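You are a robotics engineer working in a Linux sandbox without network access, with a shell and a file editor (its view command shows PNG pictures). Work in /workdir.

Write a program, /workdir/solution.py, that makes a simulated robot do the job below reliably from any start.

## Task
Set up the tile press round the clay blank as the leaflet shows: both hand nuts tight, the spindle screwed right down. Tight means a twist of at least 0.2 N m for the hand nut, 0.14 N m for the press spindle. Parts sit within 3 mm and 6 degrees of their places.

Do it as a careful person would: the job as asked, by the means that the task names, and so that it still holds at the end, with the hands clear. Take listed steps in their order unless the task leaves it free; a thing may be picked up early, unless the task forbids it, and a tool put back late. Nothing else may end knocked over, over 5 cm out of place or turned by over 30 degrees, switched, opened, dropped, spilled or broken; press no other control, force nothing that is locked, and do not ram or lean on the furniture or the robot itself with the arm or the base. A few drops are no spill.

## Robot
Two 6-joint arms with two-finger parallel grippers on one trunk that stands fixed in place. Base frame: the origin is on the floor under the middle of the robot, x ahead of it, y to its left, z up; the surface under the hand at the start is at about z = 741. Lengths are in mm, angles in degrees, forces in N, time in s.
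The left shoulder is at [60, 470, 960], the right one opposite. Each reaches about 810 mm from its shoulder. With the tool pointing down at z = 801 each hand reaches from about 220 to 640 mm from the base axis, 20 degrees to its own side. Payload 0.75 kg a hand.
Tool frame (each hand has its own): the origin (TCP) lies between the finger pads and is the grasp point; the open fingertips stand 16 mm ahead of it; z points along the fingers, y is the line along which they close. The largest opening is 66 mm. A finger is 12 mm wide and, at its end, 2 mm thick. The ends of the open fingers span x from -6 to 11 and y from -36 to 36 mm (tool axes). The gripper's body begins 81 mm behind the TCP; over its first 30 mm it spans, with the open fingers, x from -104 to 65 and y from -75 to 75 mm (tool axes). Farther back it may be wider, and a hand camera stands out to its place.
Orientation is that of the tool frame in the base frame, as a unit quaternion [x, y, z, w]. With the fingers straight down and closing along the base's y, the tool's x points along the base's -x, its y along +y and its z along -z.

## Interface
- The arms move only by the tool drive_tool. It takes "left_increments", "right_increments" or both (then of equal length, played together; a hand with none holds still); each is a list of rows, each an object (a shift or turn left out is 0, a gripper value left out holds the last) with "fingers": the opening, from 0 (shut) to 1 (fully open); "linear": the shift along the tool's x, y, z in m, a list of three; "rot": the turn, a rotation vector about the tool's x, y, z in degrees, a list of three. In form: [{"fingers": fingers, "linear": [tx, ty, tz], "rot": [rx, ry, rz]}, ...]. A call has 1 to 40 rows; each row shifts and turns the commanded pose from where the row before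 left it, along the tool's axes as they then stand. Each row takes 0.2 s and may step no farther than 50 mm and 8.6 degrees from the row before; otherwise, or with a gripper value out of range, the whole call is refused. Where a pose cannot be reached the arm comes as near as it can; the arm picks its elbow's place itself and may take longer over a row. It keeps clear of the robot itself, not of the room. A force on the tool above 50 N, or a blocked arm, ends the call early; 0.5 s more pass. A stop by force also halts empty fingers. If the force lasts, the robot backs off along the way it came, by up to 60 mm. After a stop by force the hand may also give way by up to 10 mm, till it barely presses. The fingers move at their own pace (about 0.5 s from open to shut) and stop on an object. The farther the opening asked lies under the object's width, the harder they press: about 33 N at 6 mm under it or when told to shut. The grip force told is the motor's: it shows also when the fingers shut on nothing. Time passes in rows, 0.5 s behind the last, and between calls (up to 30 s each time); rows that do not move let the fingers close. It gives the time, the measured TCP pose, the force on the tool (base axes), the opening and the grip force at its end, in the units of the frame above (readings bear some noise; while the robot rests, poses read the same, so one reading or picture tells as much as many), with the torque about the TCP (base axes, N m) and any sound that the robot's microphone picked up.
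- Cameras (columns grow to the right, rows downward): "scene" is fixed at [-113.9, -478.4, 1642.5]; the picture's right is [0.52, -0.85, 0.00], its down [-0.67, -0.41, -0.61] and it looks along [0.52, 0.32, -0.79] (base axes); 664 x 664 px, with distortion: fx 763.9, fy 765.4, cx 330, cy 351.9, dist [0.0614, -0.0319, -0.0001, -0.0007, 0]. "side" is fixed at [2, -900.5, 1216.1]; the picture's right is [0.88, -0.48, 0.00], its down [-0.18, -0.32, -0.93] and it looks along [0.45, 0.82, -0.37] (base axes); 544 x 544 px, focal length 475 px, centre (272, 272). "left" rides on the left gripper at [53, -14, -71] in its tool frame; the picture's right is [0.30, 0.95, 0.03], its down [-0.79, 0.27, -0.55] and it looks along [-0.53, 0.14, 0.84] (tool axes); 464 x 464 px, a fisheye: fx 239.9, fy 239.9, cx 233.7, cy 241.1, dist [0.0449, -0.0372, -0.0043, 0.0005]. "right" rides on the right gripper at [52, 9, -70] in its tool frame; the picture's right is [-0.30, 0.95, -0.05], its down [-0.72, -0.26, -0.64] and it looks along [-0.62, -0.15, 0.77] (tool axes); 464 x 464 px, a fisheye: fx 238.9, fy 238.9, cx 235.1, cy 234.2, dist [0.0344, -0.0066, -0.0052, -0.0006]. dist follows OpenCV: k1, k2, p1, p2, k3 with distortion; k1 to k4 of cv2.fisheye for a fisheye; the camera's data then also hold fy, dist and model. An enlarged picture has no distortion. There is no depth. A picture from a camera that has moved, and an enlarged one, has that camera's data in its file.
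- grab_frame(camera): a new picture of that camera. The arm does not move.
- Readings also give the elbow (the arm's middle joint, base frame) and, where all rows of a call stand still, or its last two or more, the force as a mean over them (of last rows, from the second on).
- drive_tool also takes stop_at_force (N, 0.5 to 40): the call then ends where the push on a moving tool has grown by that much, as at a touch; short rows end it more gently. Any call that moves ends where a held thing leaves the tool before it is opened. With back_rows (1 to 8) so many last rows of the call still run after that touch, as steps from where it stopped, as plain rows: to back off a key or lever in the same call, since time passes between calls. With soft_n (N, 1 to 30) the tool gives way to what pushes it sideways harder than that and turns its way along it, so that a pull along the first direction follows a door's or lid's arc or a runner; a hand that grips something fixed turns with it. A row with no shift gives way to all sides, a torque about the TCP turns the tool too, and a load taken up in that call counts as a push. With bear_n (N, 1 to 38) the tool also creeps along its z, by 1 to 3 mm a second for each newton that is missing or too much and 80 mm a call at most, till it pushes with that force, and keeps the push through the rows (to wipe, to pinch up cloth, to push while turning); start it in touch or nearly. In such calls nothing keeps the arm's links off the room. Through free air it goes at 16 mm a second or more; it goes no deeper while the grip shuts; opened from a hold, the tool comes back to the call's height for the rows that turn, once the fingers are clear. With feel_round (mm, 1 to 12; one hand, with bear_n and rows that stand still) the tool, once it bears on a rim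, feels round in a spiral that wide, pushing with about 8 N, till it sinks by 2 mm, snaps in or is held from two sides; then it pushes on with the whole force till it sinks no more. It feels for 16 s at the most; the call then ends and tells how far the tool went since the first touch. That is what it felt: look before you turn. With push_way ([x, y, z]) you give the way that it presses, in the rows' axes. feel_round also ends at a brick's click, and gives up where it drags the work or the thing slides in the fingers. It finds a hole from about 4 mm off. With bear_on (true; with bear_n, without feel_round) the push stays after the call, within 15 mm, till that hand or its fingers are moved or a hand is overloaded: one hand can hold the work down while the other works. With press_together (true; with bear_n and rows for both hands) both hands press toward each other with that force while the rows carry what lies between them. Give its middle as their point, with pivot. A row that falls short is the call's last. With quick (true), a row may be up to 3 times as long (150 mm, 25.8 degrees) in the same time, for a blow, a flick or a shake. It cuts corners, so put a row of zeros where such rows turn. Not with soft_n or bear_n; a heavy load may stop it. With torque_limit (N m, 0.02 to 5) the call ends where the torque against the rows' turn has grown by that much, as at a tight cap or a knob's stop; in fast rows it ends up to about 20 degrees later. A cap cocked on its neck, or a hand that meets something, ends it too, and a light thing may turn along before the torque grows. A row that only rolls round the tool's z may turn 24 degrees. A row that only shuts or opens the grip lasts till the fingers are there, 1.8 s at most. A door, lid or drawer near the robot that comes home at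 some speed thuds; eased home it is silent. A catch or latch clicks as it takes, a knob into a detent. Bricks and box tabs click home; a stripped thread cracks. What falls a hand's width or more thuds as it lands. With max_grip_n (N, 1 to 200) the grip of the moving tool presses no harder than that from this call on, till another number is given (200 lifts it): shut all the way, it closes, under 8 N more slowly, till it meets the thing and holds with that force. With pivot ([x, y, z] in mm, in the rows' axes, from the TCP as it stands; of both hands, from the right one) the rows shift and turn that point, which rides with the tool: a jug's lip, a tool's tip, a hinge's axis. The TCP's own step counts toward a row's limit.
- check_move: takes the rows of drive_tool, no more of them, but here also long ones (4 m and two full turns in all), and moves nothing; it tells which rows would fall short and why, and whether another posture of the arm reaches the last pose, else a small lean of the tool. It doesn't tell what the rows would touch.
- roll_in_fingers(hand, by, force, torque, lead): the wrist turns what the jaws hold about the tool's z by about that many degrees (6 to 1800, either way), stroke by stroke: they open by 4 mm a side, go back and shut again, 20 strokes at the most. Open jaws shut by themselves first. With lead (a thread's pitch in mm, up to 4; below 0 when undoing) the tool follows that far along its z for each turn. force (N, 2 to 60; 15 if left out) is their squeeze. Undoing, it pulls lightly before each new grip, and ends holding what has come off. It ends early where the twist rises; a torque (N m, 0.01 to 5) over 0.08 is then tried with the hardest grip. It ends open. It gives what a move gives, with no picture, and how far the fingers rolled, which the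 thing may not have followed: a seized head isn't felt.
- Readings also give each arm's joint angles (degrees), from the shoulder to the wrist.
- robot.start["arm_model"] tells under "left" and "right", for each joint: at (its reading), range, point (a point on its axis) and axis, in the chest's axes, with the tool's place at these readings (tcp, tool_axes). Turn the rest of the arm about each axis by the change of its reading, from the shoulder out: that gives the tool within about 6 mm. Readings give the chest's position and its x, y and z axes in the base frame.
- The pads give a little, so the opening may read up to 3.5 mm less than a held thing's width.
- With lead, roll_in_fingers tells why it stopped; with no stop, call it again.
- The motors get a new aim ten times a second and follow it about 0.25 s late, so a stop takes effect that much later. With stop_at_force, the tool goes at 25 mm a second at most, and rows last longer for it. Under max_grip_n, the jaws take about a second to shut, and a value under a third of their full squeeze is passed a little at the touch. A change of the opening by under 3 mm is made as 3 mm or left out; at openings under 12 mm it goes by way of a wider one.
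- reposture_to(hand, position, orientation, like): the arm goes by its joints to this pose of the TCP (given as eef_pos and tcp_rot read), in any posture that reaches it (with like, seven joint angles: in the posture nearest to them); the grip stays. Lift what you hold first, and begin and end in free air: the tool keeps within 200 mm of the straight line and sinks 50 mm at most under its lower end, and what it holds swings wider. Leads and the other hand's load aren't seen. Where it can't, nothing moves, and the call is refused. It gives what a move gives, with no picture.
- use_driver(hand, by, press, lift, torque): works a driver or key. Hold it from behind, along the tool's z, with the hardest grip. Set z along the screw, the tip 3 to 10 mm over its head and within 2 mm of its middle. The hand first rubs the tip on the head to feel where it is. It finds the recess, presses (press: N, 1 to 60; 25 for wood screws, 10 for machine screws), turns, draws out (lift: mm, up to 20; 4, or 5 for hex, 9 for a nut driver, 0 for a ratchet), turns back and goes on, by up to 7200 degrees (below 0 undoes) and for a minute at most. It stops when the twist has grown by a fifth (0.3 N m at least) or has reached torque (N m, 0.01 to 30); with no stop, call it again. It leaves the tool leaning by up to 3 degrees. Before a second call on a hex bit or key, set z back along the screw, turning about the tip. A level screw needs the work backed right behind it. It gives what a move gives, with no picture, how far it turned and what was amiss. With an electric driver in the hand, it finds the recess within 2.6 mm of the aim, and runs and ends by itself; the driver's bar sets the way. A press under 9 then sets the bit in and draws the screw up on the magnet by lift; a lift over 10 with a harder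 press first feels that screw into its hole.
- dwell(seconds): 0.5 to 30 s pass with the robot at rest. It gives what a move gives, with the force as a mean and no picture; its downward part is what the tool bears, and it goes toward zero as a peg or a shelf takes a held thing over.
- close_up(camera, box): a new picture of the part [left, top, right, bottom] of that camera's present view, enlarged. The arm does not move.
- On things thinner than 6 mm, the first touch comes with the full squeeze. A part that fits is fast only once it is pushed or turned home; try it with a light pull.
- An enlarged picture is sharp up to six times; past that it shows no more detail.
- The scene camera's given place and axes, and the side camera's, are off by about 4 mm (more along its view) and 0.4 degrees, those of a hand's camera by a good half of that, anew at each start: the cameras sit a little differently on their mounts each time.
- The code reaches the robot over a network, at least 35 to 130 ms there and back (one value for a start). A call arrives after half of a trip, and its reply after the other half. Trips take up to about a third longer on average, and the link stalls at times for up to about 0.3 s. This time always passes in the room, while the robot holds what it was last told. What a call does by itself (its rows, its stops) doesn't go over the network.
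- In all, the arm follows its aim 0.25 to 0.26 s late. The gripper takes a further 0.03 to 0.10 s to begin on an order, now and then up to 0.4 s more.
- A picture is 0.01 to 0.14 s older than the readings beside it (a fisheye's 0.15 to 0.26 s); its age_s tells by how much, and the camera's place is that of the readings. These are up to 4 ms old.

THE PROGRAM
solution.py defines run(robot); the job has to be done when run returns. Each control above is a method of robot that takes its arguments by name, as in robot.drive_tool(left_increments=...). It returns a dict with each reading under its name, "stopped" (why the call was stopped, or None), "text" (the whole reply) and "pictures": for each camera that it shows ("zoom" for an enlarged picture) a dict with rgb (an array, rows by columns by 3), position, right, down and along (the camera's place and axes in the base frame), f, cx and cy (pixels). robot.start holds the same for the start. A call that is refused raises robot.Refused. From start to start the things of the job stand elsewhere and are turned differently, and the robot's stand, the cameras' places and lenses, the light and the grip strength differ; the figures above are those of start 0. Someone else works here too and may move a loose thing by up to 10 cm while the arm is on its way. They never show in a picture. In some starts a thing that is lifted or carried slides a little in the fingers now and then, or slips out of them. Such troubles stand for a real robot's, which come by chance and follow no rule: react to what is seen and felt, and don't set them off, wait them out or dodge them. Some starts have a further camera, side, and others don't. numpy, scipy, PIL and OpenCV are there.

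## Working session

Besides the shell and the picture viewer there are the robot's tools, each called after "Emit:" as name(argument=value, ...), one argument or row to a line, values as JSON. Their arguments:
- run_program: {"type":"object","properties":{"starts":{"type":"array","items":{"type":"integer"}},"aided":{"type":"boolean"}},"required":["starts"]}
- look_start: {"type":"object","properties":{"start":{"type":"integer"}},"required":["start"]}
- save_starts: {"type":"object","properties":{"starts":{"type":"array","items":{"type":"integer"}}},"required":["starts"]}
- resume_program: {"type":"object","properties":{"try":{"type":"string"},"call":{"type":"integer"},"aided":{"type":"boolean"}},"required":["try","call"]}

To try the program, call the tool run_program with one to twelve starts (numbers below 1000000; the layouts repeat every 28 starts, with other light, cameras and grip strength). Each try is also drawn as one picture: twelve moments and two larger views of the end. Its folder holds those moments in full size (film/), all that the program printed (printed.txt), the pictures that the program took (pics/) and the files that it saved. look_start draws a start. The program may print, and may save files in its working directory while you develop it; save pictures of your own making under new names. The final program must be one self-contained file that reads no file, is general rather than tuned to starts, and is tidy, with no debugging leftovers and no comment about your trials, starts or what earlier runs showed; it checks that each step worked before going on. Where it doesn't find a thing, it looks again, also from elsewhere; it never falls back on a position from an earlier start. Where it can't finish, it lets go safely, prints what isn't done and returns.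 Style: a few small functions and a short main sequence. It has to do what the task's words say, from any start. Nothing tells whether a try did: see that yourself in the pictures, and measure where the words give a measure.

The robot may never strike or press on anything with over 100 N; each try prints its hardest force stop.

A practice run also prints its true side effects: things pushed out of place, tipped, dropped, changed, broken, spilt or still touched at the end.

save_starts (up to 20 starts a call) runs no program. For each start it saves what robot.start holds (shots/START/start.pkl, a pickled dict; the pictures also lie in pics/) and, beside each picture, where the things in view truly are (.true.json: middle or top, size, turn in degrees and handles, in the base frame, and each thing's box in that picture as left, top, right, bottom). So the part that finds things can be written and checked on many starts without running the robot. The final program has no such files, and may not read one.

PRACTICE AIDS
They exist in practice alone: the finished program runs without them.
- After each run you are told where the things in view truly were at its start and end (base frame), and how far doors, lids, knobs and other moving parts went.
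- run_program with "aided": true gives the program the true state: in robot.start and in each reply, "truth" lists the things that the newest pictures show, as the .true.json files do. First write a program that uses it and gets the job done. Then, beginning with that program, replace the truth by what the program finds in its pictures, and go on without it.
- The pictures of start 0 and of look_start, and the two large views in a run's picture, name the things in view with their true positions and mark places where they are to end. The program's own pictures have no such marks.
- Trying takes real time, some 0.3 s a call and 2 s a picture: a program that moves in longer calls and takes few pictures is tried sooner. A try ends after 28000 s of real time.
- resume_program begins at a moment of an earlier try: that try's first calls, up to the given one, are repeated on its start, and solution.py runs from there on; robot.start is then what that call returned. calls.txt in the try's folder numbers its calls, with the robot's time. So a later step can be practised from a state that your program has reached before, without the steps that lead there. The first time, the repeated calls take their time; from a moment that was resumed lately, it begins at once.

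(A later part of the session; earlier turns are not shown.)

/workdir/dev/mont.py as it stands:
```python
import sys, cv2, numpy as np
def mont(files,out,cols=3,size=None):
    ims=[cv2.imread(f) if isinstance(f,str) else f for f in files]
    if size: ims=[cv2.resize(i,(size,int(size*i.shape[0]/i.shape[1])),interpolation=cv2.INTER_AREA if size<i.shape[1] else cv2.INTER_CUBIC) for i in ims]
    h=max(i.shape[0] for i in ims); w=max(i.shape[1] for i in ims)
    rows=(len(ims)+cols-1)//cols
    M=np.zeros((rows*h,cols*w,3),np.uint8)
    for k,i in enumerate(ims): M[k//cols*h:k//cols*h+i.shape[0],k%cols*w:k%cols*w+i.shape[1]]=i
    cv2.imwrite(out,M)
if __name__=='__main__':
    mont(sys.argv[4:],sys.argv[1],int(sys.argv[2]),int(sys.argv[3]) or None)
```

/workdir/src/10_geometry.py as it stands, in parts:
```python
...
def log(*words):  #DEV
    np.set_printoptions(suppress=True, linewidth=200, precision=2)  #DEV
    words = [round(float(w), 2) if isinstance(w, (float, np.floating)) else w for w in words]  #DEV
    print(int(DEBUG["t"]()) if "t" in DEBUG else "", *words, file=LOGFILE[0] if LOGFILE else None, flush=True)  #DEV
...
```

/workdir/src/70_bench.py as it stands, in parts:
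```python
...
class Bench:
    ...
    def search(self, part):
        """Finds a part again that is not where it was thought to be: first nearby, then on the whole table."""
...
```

```bash
cd /workdir && cat dev/sm.py; cat dev/hooks.py; python3 dev/sm.py 040_start120 4 - 400 123 124 125 128 132 136 149 153 154 155 156 157; cat runs/040_start120/printed.txt | tail -20
```

```text
import sys,cv2
sys.path.insert(0,'/workdir/dev')
from mont import mont
# sm.py run cols crop(x0,y0,x1,y1|-) size n...
run,cols,crop,size=sys.argv[1:5]
ims=[cv2.imread(f'/workdir/runs/{run}/s{int(n):03d}.jpg') for n in sys.argv[5:]]
if crop!='-':
    a,b,c,d=map(int,crop.split(',')); ims=[i[b:d,a:c] for i in ims]
mont(ims,'/tmp/m.png',int(cols),int(size))

import pickle, traceback, time, os
def dev_begin(bench):
    robot=bench.robot
    LOGFILE.append(open('log.txt','w')); DEBUG['t']=lambda:max(a.reply['t'] for a in bench.arms); n=[0]; saved=[]
    def rec(v): return dict(side=v.arm.side,joints=v.joints,opening=v.opening,frame=v.frame,pic=dict(rgb=v.rgb,f=v.focal[0],fy=v.focal[1],cx=v.centre[0],cy=v.centre[1],model=None if v.fisheye is None else 'fisheye',dist=v.fisheye))
    def tour(views):
        saved.extend(rec(v) for v in views); pickle.dump(dict(start=robot.start,views=saved,brackets=[a.bracket for a in bench.arms]),open('survey.pkl','wb'))
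    def snap_(tag,view,*groups):
        img=view.rgb[...,::-1].copy()
        for (members,frame,blockers),col in zip(groups,((0,255,0),(255,0,255))):
            for k,(sh,loc) in enumerate(members):
                b=list(blockers)+[s for j,(s2,l2) in enumerate(members) if j!=k for s in placed(s2.solids,frame@l2)]
                for p in view.outline(sh,frame@loc,b)[1]: cv2.circle(img,tuple(int(v) for v in p*16),10,col,-1,cv2.LINE_AA,4)
        n[0]+=1; cv2.putText(img,f"{n[0]} {tag} t{int(DEBUG['t']())}",(4,16),0,.55,(0,255,255),1)
        cv2.imwrite(f's{n[0]:03d}.jpg',img,[cv2.IMWRITE_JPEG_QUALITY,88]); log('   snap',n[0])
        r=rec(view); r['pic']['rgb']=cv2.imencode('.jpg',view.rgb,[cv2.IMWRITE_JPEG_QUALITY,97])[1]
        with open('snaps.pkl','ab') as f: pickle.dump(dict(n=n[0],tag=tag,view=r,state=dev_state(bench)),f)
    def trace(a,rows):
        with open('trace.pkl','ab') as f: pickle.dump(dict(t=a.reply['t'],side=a.side,cmd=a.joints(a.aim),read=a.joints(),angles=a.value('joint angles'),force=a.value('ft_force'),rows=len(rows),who=[fr.name for fr in traceback.extract_stack()[-6:-2]],tip=apply(a.tool(),TIP[:3,3])),f)
    def searched(b,part,views):
        with open('searches.pkl','ab') as f: pickle.dump(dict(part=b.parts.index(part),state=dev_state(b)|dict(area=np.packbits(b.area),clutter=np.packbits(b.clutter>0)),views=[rec(v) for v in views],truth=robot.grab_frame(camera=views[0].arm.side).get('truth') if DEBUG.get('search_truth') else None),f)
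    DEBUG.update(searched=searched,tour=tour,snap=snap_,trace=trace)
def dev_state(bench):
    return dict(t=DEBUG['t'](),table=bench.table,scale=bench.scale,parts=[(p.kind,p.frame,p.place) for p in bench.parts],arms=[{k:getattr(a,k) for k in('trim','bracket','ways','aim','hold')}|{'load':bench.parts.index(a.load) if a.load else None} for a in bench.arms])
def dev_mark(bench,tag):
    log('MARK',tag)
    with open('marks.pkl','ab') as f: pickle.dump((tag,dev_state(bench)|dict(area=np.packbits(bench.area),clutter=np.packbits(bench.clutter>0))),f)
def dev_restore(bench,st):
    bench.table,bench.scale=st['table'],st['scale']; bench.parts=[]
    for k,f,pl in st['parts']: bench.parts.append(Part(k,bench.scale,f)); bench.parts[-1].place=pl
    if 'area' in st:
        un=lambda b:np.unpackbits(b)[:GROUND[...,0].size].reshape(GROUND.shape[:2])>0
        bench.area,bench.clutter=un(st['area']),np.float32(50*un(st['clutter']))
    for a,d in zip(bench.arms,st['arms']):
        a.__dict__.update(d); a.calibrated=True; a.load=None if d['load'] is None else bench.parts[d['load']]
def dev_truth(bench,arm,*names):
    if 'truth' not in bench.robot.start or not DEBUG.get('aided',1): return
    r=bench.robot.grab_frame(camera=arm.side)
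    for t in r.get('truth',[]):
        if any(n in t['name'] and 'holder' not in t['name'] for n in names): log('   TRUTH',t['name'],t['centre'],t.get('yaw'),t.get('tilt'),t.get('foot_top_z'),{k:v for k,v in t.items() if k not in('name','centre','yaw','tilt','foot_top_z','size','box')})
def load_all(path):
    out=[]
    with open(path,'rb') as f:
        try:
            while True: out.append(pickle.load(f))
        except EOFError: return out
def dev_resume(robot,survey,*states):
    now=robot.start; robot.start=pickle.load(open(f'/workdir/runs/{survey}/survey.pkl','rb'))['start']
    bench=Bench(robot); dev_begin(bench); pickle.dump(dict(start=robot.start,views=[]),open('survey.pkl','wb'))
    for a in bench.arms: a.reply=now
    for st in states: dev_restore(bench,st)
    return bench
def said(arm): return ' / '.join(l for l in arm.reply['text'].split('\n') if not l.startswith(('left_','right_','chest','t:')) and 'joints allow' not in l).replace('; the commanded pose is now the measured one','').replace('since the first touch','').replace('it sank and bears again, or is held from two sides','SANK').replace('stopped in row','row')
DEBUG['said']=said; DEBUG['truth']=dev_truth
def mark(run,tag): return [m[1] for m in load_all(f'/workdir/runs/{run}/marks.pkl') if m[0]==tag][-1]
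DEBUG['mark']=dev_mark; DEBUG['begin']=dev_begin
Trying again, as the left arm was stopped: stopped in row 7 (left hand): the held thing left the tool; the commanded pose is now the measured one.
Trying again, as the nut does not go in.
Trying again, as the nut does not sit in its place.
Trying again, as the nut is not where it was.
Trying again, as no hand could bring the nut to its place.
Trying again, as the nut is not where it was.
Trying again, as no hand could bring the nut to its place.
Trying again, as the nut is not where it was.
Given up, as the nut is not to be found lying so that it can be used. Not done: nut, spindle.
```

View /tmp/m.png

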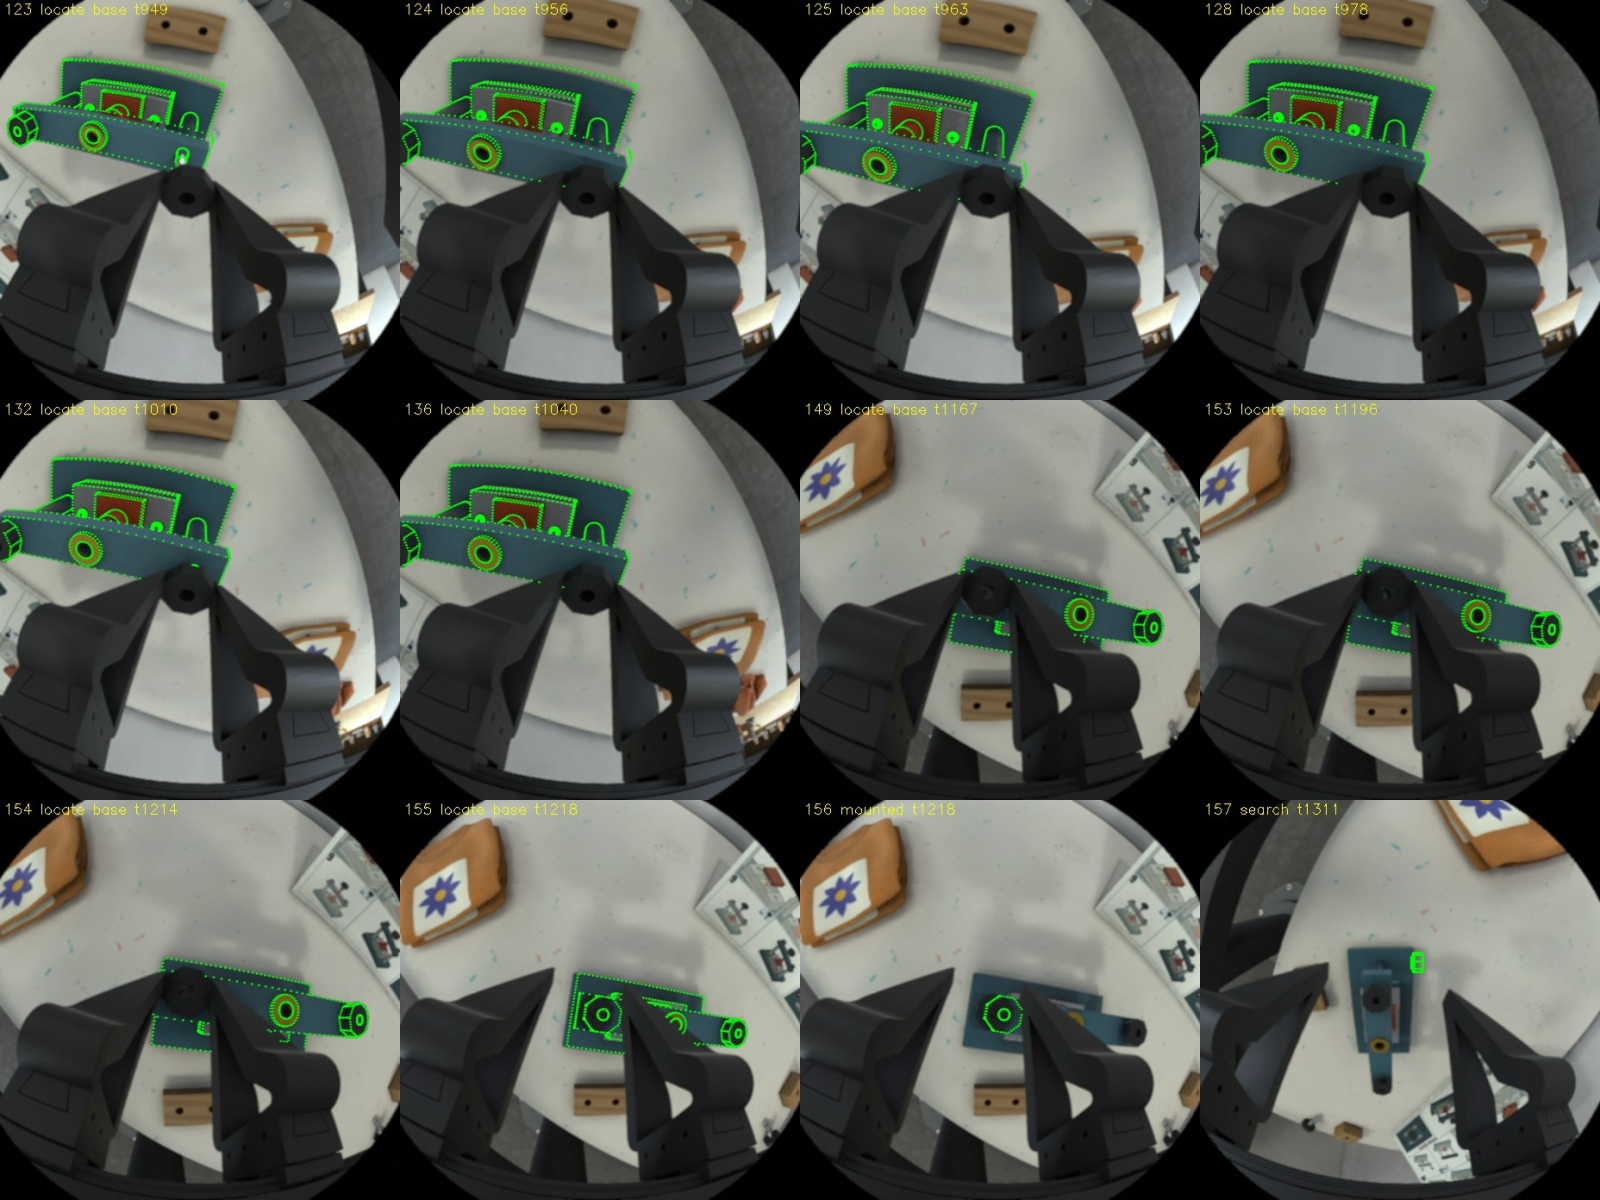

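```bash
cd /workdir && cat > dev/nutstat.py <<'E'
import glob,re,sys
kind=sys.argv[1]
for f in sorted(glob.glob('runs/0[34]*/log.txt')):
    on=False; out=[]; lean=''
    for l in open(f):
        if 'MARK' in l:
            if out: print(f[5:-8],' '.join(out))
            out=[]; on=kind in l
        if not on: continue
        l2=re.sub(r'\{.*?\}',lambda m:'F' if 'feel' in m[0] else 'B',l)
        v=re.search(r'\[([^\]]*)\]',l2)
        if ' plan ' in l and 'goal' in l: lean='arm'+re.search(r'arm (\d)',l)[1]+' L'+l.split('lean')[1].split()[1].split('.')[0]
        if ' lined ' in l and lean: out.append('|'+lean); lean=''
        if ' felt ' in l: how=l2.split()[2]+('s' if 'SANK' in l else '')
        if ' seen ' in l: out.append(how+'(%.0f,%.0f,%.1f)'%tuple(map(float,v[1].split()[:3])))
        if ' mounted ' in l: out.append('M'+l.split()[3])
    if out: print(f[5:-8],' '.join(out))
E
python3 dev/nutstat.py nut
```

```text
030_start100 |arm1 L0 B(1,0,-2.1) M0.59
030_start100 |arm1 L4 B(-1,1,3.1) Fs(1,-1,-1.8) M0.61
030_start103 |arm1 L20 B(0,0,0.9) M0.82
030_start103 |arm1 L4 B(1,1,-0.5) M0.72
030_start104 |arm1 L30 B(1,-4,4.9) F(2,-4,5.0) B(2,-2,4.9) Fs(-1,1,1.2) M0.72
030_start104 |arm0 L19 B(0,0,1.6) M0.72
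030_start107 |arm0 L10 B(-0,0,3.5) F(-0,3,-0.8) M0.73
030_start107 |arm0 L0 B(-0,1,1.8) F(10,-8,-0.6) B(1,0,3.4) Fs(0,1,-0.4) M0.65
030_start115 |arm1 L4 B(0,1,3.6) Fs(0,-1,-0.2) M0.51
030_start115 |arm1 L0 B(0,0,-0.6) M0.48
030_start117 |arm0 L39 B(-0,1,0.7) M0.61
030_start117 |arm0 L14 B(-1,3,4.8) F(-1,-3,0.8) M0.26
034_start102 |arm0 L4 B(0,-0,0.5) M0.66
034_start102 |arm0 L4 B(-1,-1,3.5) Fs(1,0,-0.8) M0.59
034_start105 |arm1 L20 B(-1,-1,-0.4) M0.48
034_start106 |arm0 L0 B(-1,0,-0.3) M0.75
034_start106 |arm0 L0 B(1,-1,4.5) Fs(-1,0,0.5) M0.69
034_start108 |arm0 L29 B(-1,-0,1.1) M0.73
034_start108 |arm1 L10 B(1,0,4.5) Fs(-1,0,1.7) M0.72
034_start109 |arm1 L4 B(1,-0,-0.5) M0.64
034_start109 |arm1 L9 B(0,-0,4.5) Fs(1,1,-0.4) M0.59
034_start111 |arm0 L14 B(0,1,3.9) F(-0,2,1.9) B(-1,-3,4.9) Fs(-0,1,2.3) M0.62
034_start111 |arm0 L9 B(-0,-1,4.2) Fs(0,1,1.2) M0.63
034_start112 |arm1 L9 B(0,-0,3.8) F(1,-0,0.8) M0.68
034_start112 |arm1 L4 B(0,-0,3.6) Fs(1,-0,0.9) M0.66
034_start113 |arm0 L29 B(-1,-0,-0.7) M0.6
034_start113 |arm0 L14 B(-1,-1,0.5) M0.72
040_start114 |arm0 L14 B(0,0,4.2) Fs(0,-2,-0.7) M0.57
040_start114 |arm0 L9 B(-0,-0,-0.1) M0.64
040_start116 |arm1 L34 B(-4,1,5.6) Fs(3,-3,2.8) M0.71
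040_start116 |arm1 L0 B(0,0,0.5) M0.68
040_start118 |arm0 L14 B(-0,-1,-2.1) M0.62
040_start118 |arm0 L9 B(-0,1,4.5) F(-1,1,-0.1) M0.68
040_start119 |arm0 L0 B(-1,-0,4.4) Fs(1,1,-0.5) M0.67
040_start119 |arm0 L4 B(1,0,3.4) F(1,-0,-2.0) M0.66
040_start120 |arm0 L0 B(-1,1,4.5) F(5,-13,1.6) B(0,-0,0.8) M0.65
040_start120 |arm0 L4 B(-3,-0,2.8) Fs(-1,7,-2.1) B(-1,2,2.6) F(-3,9,-2.3) B(-2,0,6.4) F(-0,-13,2.2) B(-3,0,2.9) Fs(-12,6,-1.8) |arm0 L44 B(-0,-1,6.9) F(-2,-9,2.7) B(-2,-1,5.9) F(1,-0,1.2) M0.14
040_start121 |arm0 L15 B(-1,1,0.9) M0.69
040_start121 |arm0 L24 B(-1,1,2.5) F(-1,0,2.5) B(-1,1,2.8) F(-2,0,2.7) B(-1,1,4.0) F(-2,0,3.9) B(-1,1,3.5) F(-9,7,1.8) |arm0 L0 B(-1,1,2.1) F(-1,1,1.5) M0.68
040_start122 |arm0 L0 B(0,-1,-0.6) M0.7
040_start122 |arm0 L9 B(0,-0,-0.8) M0.62
040_start123 |arm0 L4 B(-1,1,-2.3) M0.67
040_start123 |arm0 L5 B(-1,-0,4.8) Fs(-1,1,-0.4) M0.74
040_start124 |arm1 L9 B(-0,-1,0.8) M0.64
040_start124 |arm1 L0 B(0,-1,-0.3) M0.62
```

```bash
cd /workdir && python3 dev/sm.py 040_start120 4 60,60,330,330 400 122 124 125 127 129 133 136 137
```

```text
(no output)
```

View /tmp/m.png

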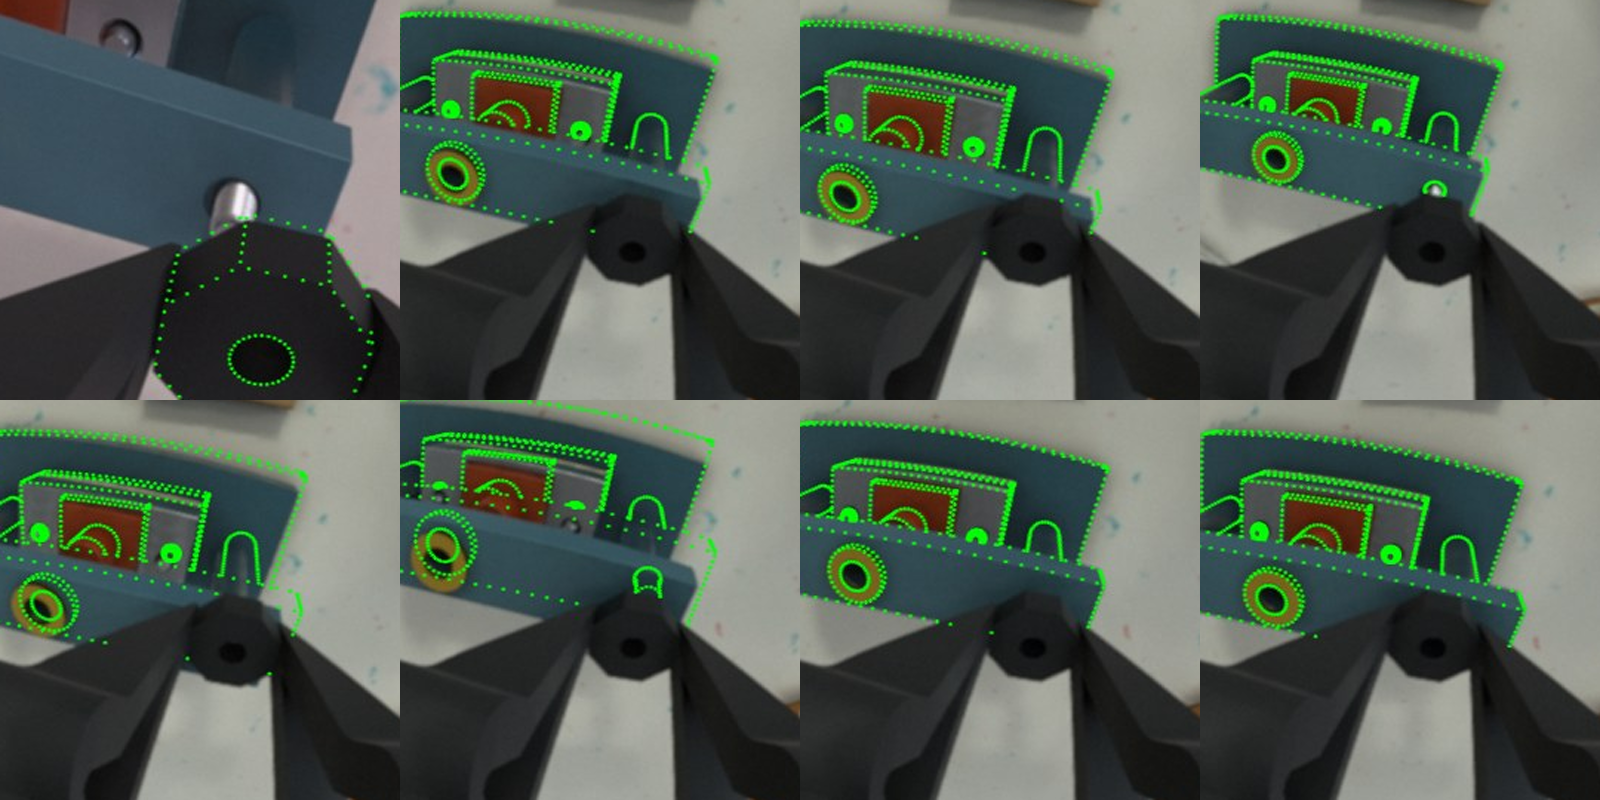

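```bash
cd /workdir && for f in runs/0[34]*/log.txt; do awk -v f=${f:5:12} '/MARK/{k=$NF} / seen /{last=$1} /felt .*feel_round/{printf "%s %s dt=%d ",f,k,$1-last; s=$0; sub(/.*4\} /,"",s); print s}' $f; done | tr -s ' ' | sed 's/the \(left\|right\) tool //' | cut -c1-230
```

```text
030_start100 crossbar dt=4 [ 2.48 -0.36 0.64 0.82 -4.42 0.68] [-0.6 -0.8 0.8] went : [-1.5, 0.2, -19.4] / row 1 (right hand): SANK
030_start100 nut dt=8 [ 0.58 -1.24 -2.2 0.51 -0.02 -0.19] [-0.5 0. 4.1] went : [-0.4, -2.7, -5.3] / row 1 (right hand): SANK
030_start103 pin dt=4 [ 0.23 0.05 -0.76 0.65 -0.36 0.24] [-0.8 1.3 -0.7] went : [-0.6, 0.8, -11.5] / row 1 (left hand): SANK
030_start103 mould dt=3 [ 0.9 0.54 -1.43 -0.07 0.38 -0.31] [-2.7 2.5 1.7] went : [-1.3, 2.2, -22.1] / row 1 (left hand): SANK
030_start103 crossbar dt=20 [-0.44 -0.5 -0.87 0.53 -0.44 0.32] [-2.6 -5.2 6.9] went : [0.0, 0.4, -0.3]
030_start104 pin dt=4 [-0.84 -0.18 -1.71 0.16 -0.04 0.06] [0.2 0.9 4.8] went : [-0.4, -0.1, -11.2] / row 1 (left hand): SANK
030_start104 nut dt=17 [ 1.77 -4.44 5.04 -0.65 -0.59 -0.07] [2.6 5.3 6.9] went : [0.7, 1.0, 0.0]
030_start104 nut dt=9 [-0.51 0.82 0.42 -0.24 -0.17 0.18] [-1.8 -2. 7. ] went : [-2.6, -3.7, -4.7] / row 1 (right hand): SANK
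030_start107 pin dt=3 [-0.48 0.62 -1.97 0.07 -0.19 -0.19] [-1.6 1.5 -0.2] went : [-0.8, 0.0, -11.2] / row 1 (left hand): SANK
030_start107 nut dt=17 [-0.39 6.28 -0.34 -0.98 0.23 1.49] [-1. 4.4 7.6] went : [-4.9, 3.1, -0.1]
030_start107 nut dt=13 [10.6 -5.18 -0.75 0.37 -0.16 0.04] [ 0.8 -0.3 3.5] went : [11.4, 3.1, -0.4]
030_start107 nut dt=5 [ 0.24 1.07 -0.4 0.46 0.1 0.31] [-2.4 1.4 -1.4] went : [-0.5, 0.0, -3.6] / row 1 (left hand): SANK
030_start115 nut dt=13 [ 0.22 -0.97 -0.25 0.52 -0.74 -0.3 ] [-2.5 -1. 6.1] went : [-0.5, 1.9, -3.8] / stops so far: 1 / row 1 (right hand): SANK
030_start117 crossbar dt=6 [ 0.58 -0.62 -0.34 0.02 0.25 0.96] [-2.2 1.7 5. ] went : [-0.9, 1.7, -26.2] / row 1 (left hand): SANK
030_start117 nut dt=18 [ 0.19 -3.8 0.95 -0.97 0.02 0.7 ] [ 4.1 -5.5 7.9] went : [-2.2, 6.2, -3.6]
034_start102 crossbar dt=8 [-1.28 1.34 0.1 0.32 0.73 0.35] [-2.2 0.7 5.3] went : [-2.0, -1.2, -17.3] / stops so far: 1 / row 1 (left hand): SANK
034_start102 nut dt=14 [ 1.3 -0.35 -0.54 1. -0.36 -0.75] [-2.1 0.4 5.5] went : [-1.6, 1.6, -4.1] / stops so far: 1 / row 1 (left hand): SANK
034_start106 pin dt=6 [-0.7 0.02 -0.86 0.08 -0.1 -0.06] [-2.6 1.1 1.7] went : [-0.7, 0.5, -11.4] / row 1 (left hand): SANK
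034_start106 nut dt=11 [-1.36 0.81 0.41 0.98 0.63 0.35] [-2.3 0.7 2.7] went : [-1.9, 1.0, -4.0] / row 1 (left hand): SANK
034_start108 pin dt=3 [-2.98 -2.09 -0.11 -0.16 0.53 -0.18] [0.6 0.3 6.4] went : [0.4, -0.9, -11.6] / row 1 (left hand): SANK
034_start108 nut dt=13 [-0.79 1.96 1.04 -0.31 0.41 0.37] [ 0. 2.1 -0.1] went : [-1.9, -1.4, -3.3] / row 1 (right hand): SANK
034_start109 crossbar dt=7 [ 1.37 -0.37 0.48 -0.1 -1.68 0.13] [-0.7 2.8 5.4] went : [-0.2, -0.5, -25.6] / row 1 (left hand): SANK
034_start109 nut dt=9 [ 0.92 1.43 -0.09 0.64 0.18 0.29] [0.3 2. 0.3] went : [-1.6, -0.1, -4.5] / row 1 (right hand): SANK
034_start111 nut dt=18 [-0.58 4.55 2.03 1.01 0.3 0.11] [ 7.1 -8. 4.9] went : [-2.9, 0.7, -0.1]
034_start111 nut dt=11 [-0.06 1.7 1.83 0.58 -0.71 0.89] [ 3.1 -1.4 -4.7] went : [-3.6, 2.3, -3.0] / row 1 (left hand): SANK
034_start111 nut dt=9 [ 0.44 0.92 1.13 0.34 -0.52 0.27] [ 0.4 -1.2 6.6] went : [-1.1, 1.3, -2.9] / row 1 (left hand): SANK
034_start112 punch dt=17 [ 4.02 -2.43 3.06 -0.32 0.74 2.07] [5.2 4.1 3.6] went : [-3.9, 1.0, 0.1]
034_start112 nut dt=17 [ 1. -0.33 0.56 0.88 -0.77 -0.81] [5.2 0.9 2.8] went : [0.1, 0.1, -1.3]
034_start112 nut dt=9 [ 1.14 -0.43 1. 0.08 -0.81 -0.26] [-2.9 -1.8 5.6] went : [-0.8, -0.3, -2.3] / row 1 (right hand): SANK
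034_start113 mould dt=17 [-2.07 -2.07 2.52 0.23 -0.25 0.41] [1.4 0.4 4. ] went : [3.0, 0.1, -3.4]
034_start113 punch dt=17 [ 2.9 1.86 -0.73 -0.24 0.75 -0.72] [ 2.7 -2.7 1. ] went : [-3.8, 2.1, -4.0]
034_start113 crossbar dt=18 [-2.27 -2.85 -1.09 0.76 1.34 -0.76] [-2.8 -3.5 7.2] went : [1.4, 0.3, -0.2]
039_start111 survey dt=5 [ 0.08 -0.41 -0.67 -0.06 0.15 0.06] [-0.8 2. 1.6] went : [-0.4, 0.5, -12.0] / row 1 (left hand): SANK
040_start114 crossbar dt=4 [ 1.27 -1.18 -0.49 -0.02 -0.56 0.41] [0.6 1. 2.7] went : [-1.1, 0.8, -25.9] / stops so far: 1, the hardest at 50 N / row 1 (left hand): SANK
040_start114 nut dt=10 [ 0.33 -1.67 -0.5 -0.57 -0.95 1.16] [-2.6 1.5 1.9] went : [0.6, 1.5, -4.9] / stops so far: 1, the hardest at 50 N / row 1 (left hand): SANK
040_start116 crossbar dt=12 [-2.16 -2.62 1.83 0.22 0.42 -1.6 ] [ 1.2 -0.7 0.7] went : [-5.4, -0.8, -25.7] / row 1 (right hand): SANK
040_start116 nut dt=12 [ 3.44 -3.77 2.03 0.3 0.25 1.67] [-0.2 1. -2.4] went : [-4.1, -6.8, -3.5] / row 1 (right hand): SANK
040_start118 nut dt=18 [-0.45 1.26 -0.36 -0.52 0.17 -0.89] [-0.6 -1.8 7.8] went : [-0.1, 0.2, -0.2]
040_start119 pin dt=18 [-1.25 -0.52 -1.62 -0.02 -0.35 0.68] [5. 1.6 3.8] went : [-0.4, -0.3, -0.2]
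040_start119 nut dt=8 [ 0.29 1.08 -0.49 2.18 -0.65 -0.25] [-3.1 1.9 5.8] went : [-0.9, 1.1, -4.6] / row 1 (left hand): SANK
040_start119 nut dt=18 [ 1.94 -0.22 -1.8 1.15 0.93 -1.26] [-9.6 -2.5 5.2] went : [0.2, 0.3, -0.7]
040_start120 pin dt=6 [ 1.3 -0.99 -1.29 -0. -0.4 -0.13] [-1.7 0.1 3.7] went : [-0.4, 2.1, -12.9] / row 1 (left hand): SANK
040_start120 nut dt=12 [ 3.69 -13.74 1.86 0.12 -0.49 -0. ] [-4.3 3.4 -1.1] went : [8.6, 13.9, -2.7]
040_start120 nut dt=6 [-1.19 5.65 -2.1 0.14 0.84 0.47] [-1.2 0.3 6.5] went : [-5.4, -2.7, -4.9] / row 1 (left hand): SANK
040_start120 nut dt=17 [-3.24 9.49 -2.26 0.53 -0.82 0.09] [-1. 1. 1.2] went : [-4.4, -6.6, -5.0]
040_start120 nut dt=17 [ -0.23 -13.04 2.35 1.28 -1.31 -0.37] [-7.4 4. 7.6] went : [10.7, 9.2, -4.3]
040_start120 nut dt=10 [-11.55 5.69 -1.71 -0.51 0.92 -0.14] [-1.4 1.1 3.6] went : [0.1, -10.4, -4.8] / row 1 (left hand): SANK
040_start120 nut dt=17 [-2.26 -9.13 2.8 -0.18 -0.38 -0.12] [-4.8 3. 7. ] went : [8.4, 3.1, -4.3]
040_start120 nut dt=17 [ 1.45 2.68 1.39 -0.46 -0.09 -2.13] [-0.8 -3.9 8.7] went : [-5.1, 1.7, -4.3]
040_start121 punch dt=17 [ 0.81 1.38 -0.95 -1.32 -0.48 1.5 ] [ 5.5 -2.3 4.6] went : [0.0, -0.4, -3.2]
040_start121 crossbar dt=6 [ 0.31 -2.83 0.09 0.72 -0.63 1.06] [-1.9 0.5 -1.4] went : [-2.2, 3.7, -27.1] / row 1 (left hand): SANK
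040_start121 nut dt=17 [-0.19 -2.51 2.43 0.63 0.82 0.82] [-2.3 2. 7.9] went : [-3.3, 1.5, -0.4]
040_start121 nut dt=17 [ 0.01 0.64 2.69 -0.59 0.13 -1.57] [-1.3 -0.2 2.5] went : [-0.7, -0.7, 0.0]
040_start121 nut dt=17 [-0.7 -2.42 3.97 -0.19 0.32 -3.23] [-7. 1.2 3.8] went : [-2.5, 2.4, -0.1]
040_start121 nut dt=12 [-8.41 6.24 2.13 0.01 0.1 0.57] [ 2.2 -1.4 1.6] went : [9.6, -0.3, -1.3]
040_start121 nut dt=17 [ 0.64 -0.64 1.5 -0.03 0.13 -2.9 ] [-1.4 1.1 -2. ] went : [-1.7, -0.1, -0.7]
040_start123 nut dt=4 [-0.48 0.58 -0.27 0.45 0.01 -0.1 ] [ 3.3 -0.5 6.5] went : [-0.7, 0.7, -5.1] / row 1 (left hand): SANK
```

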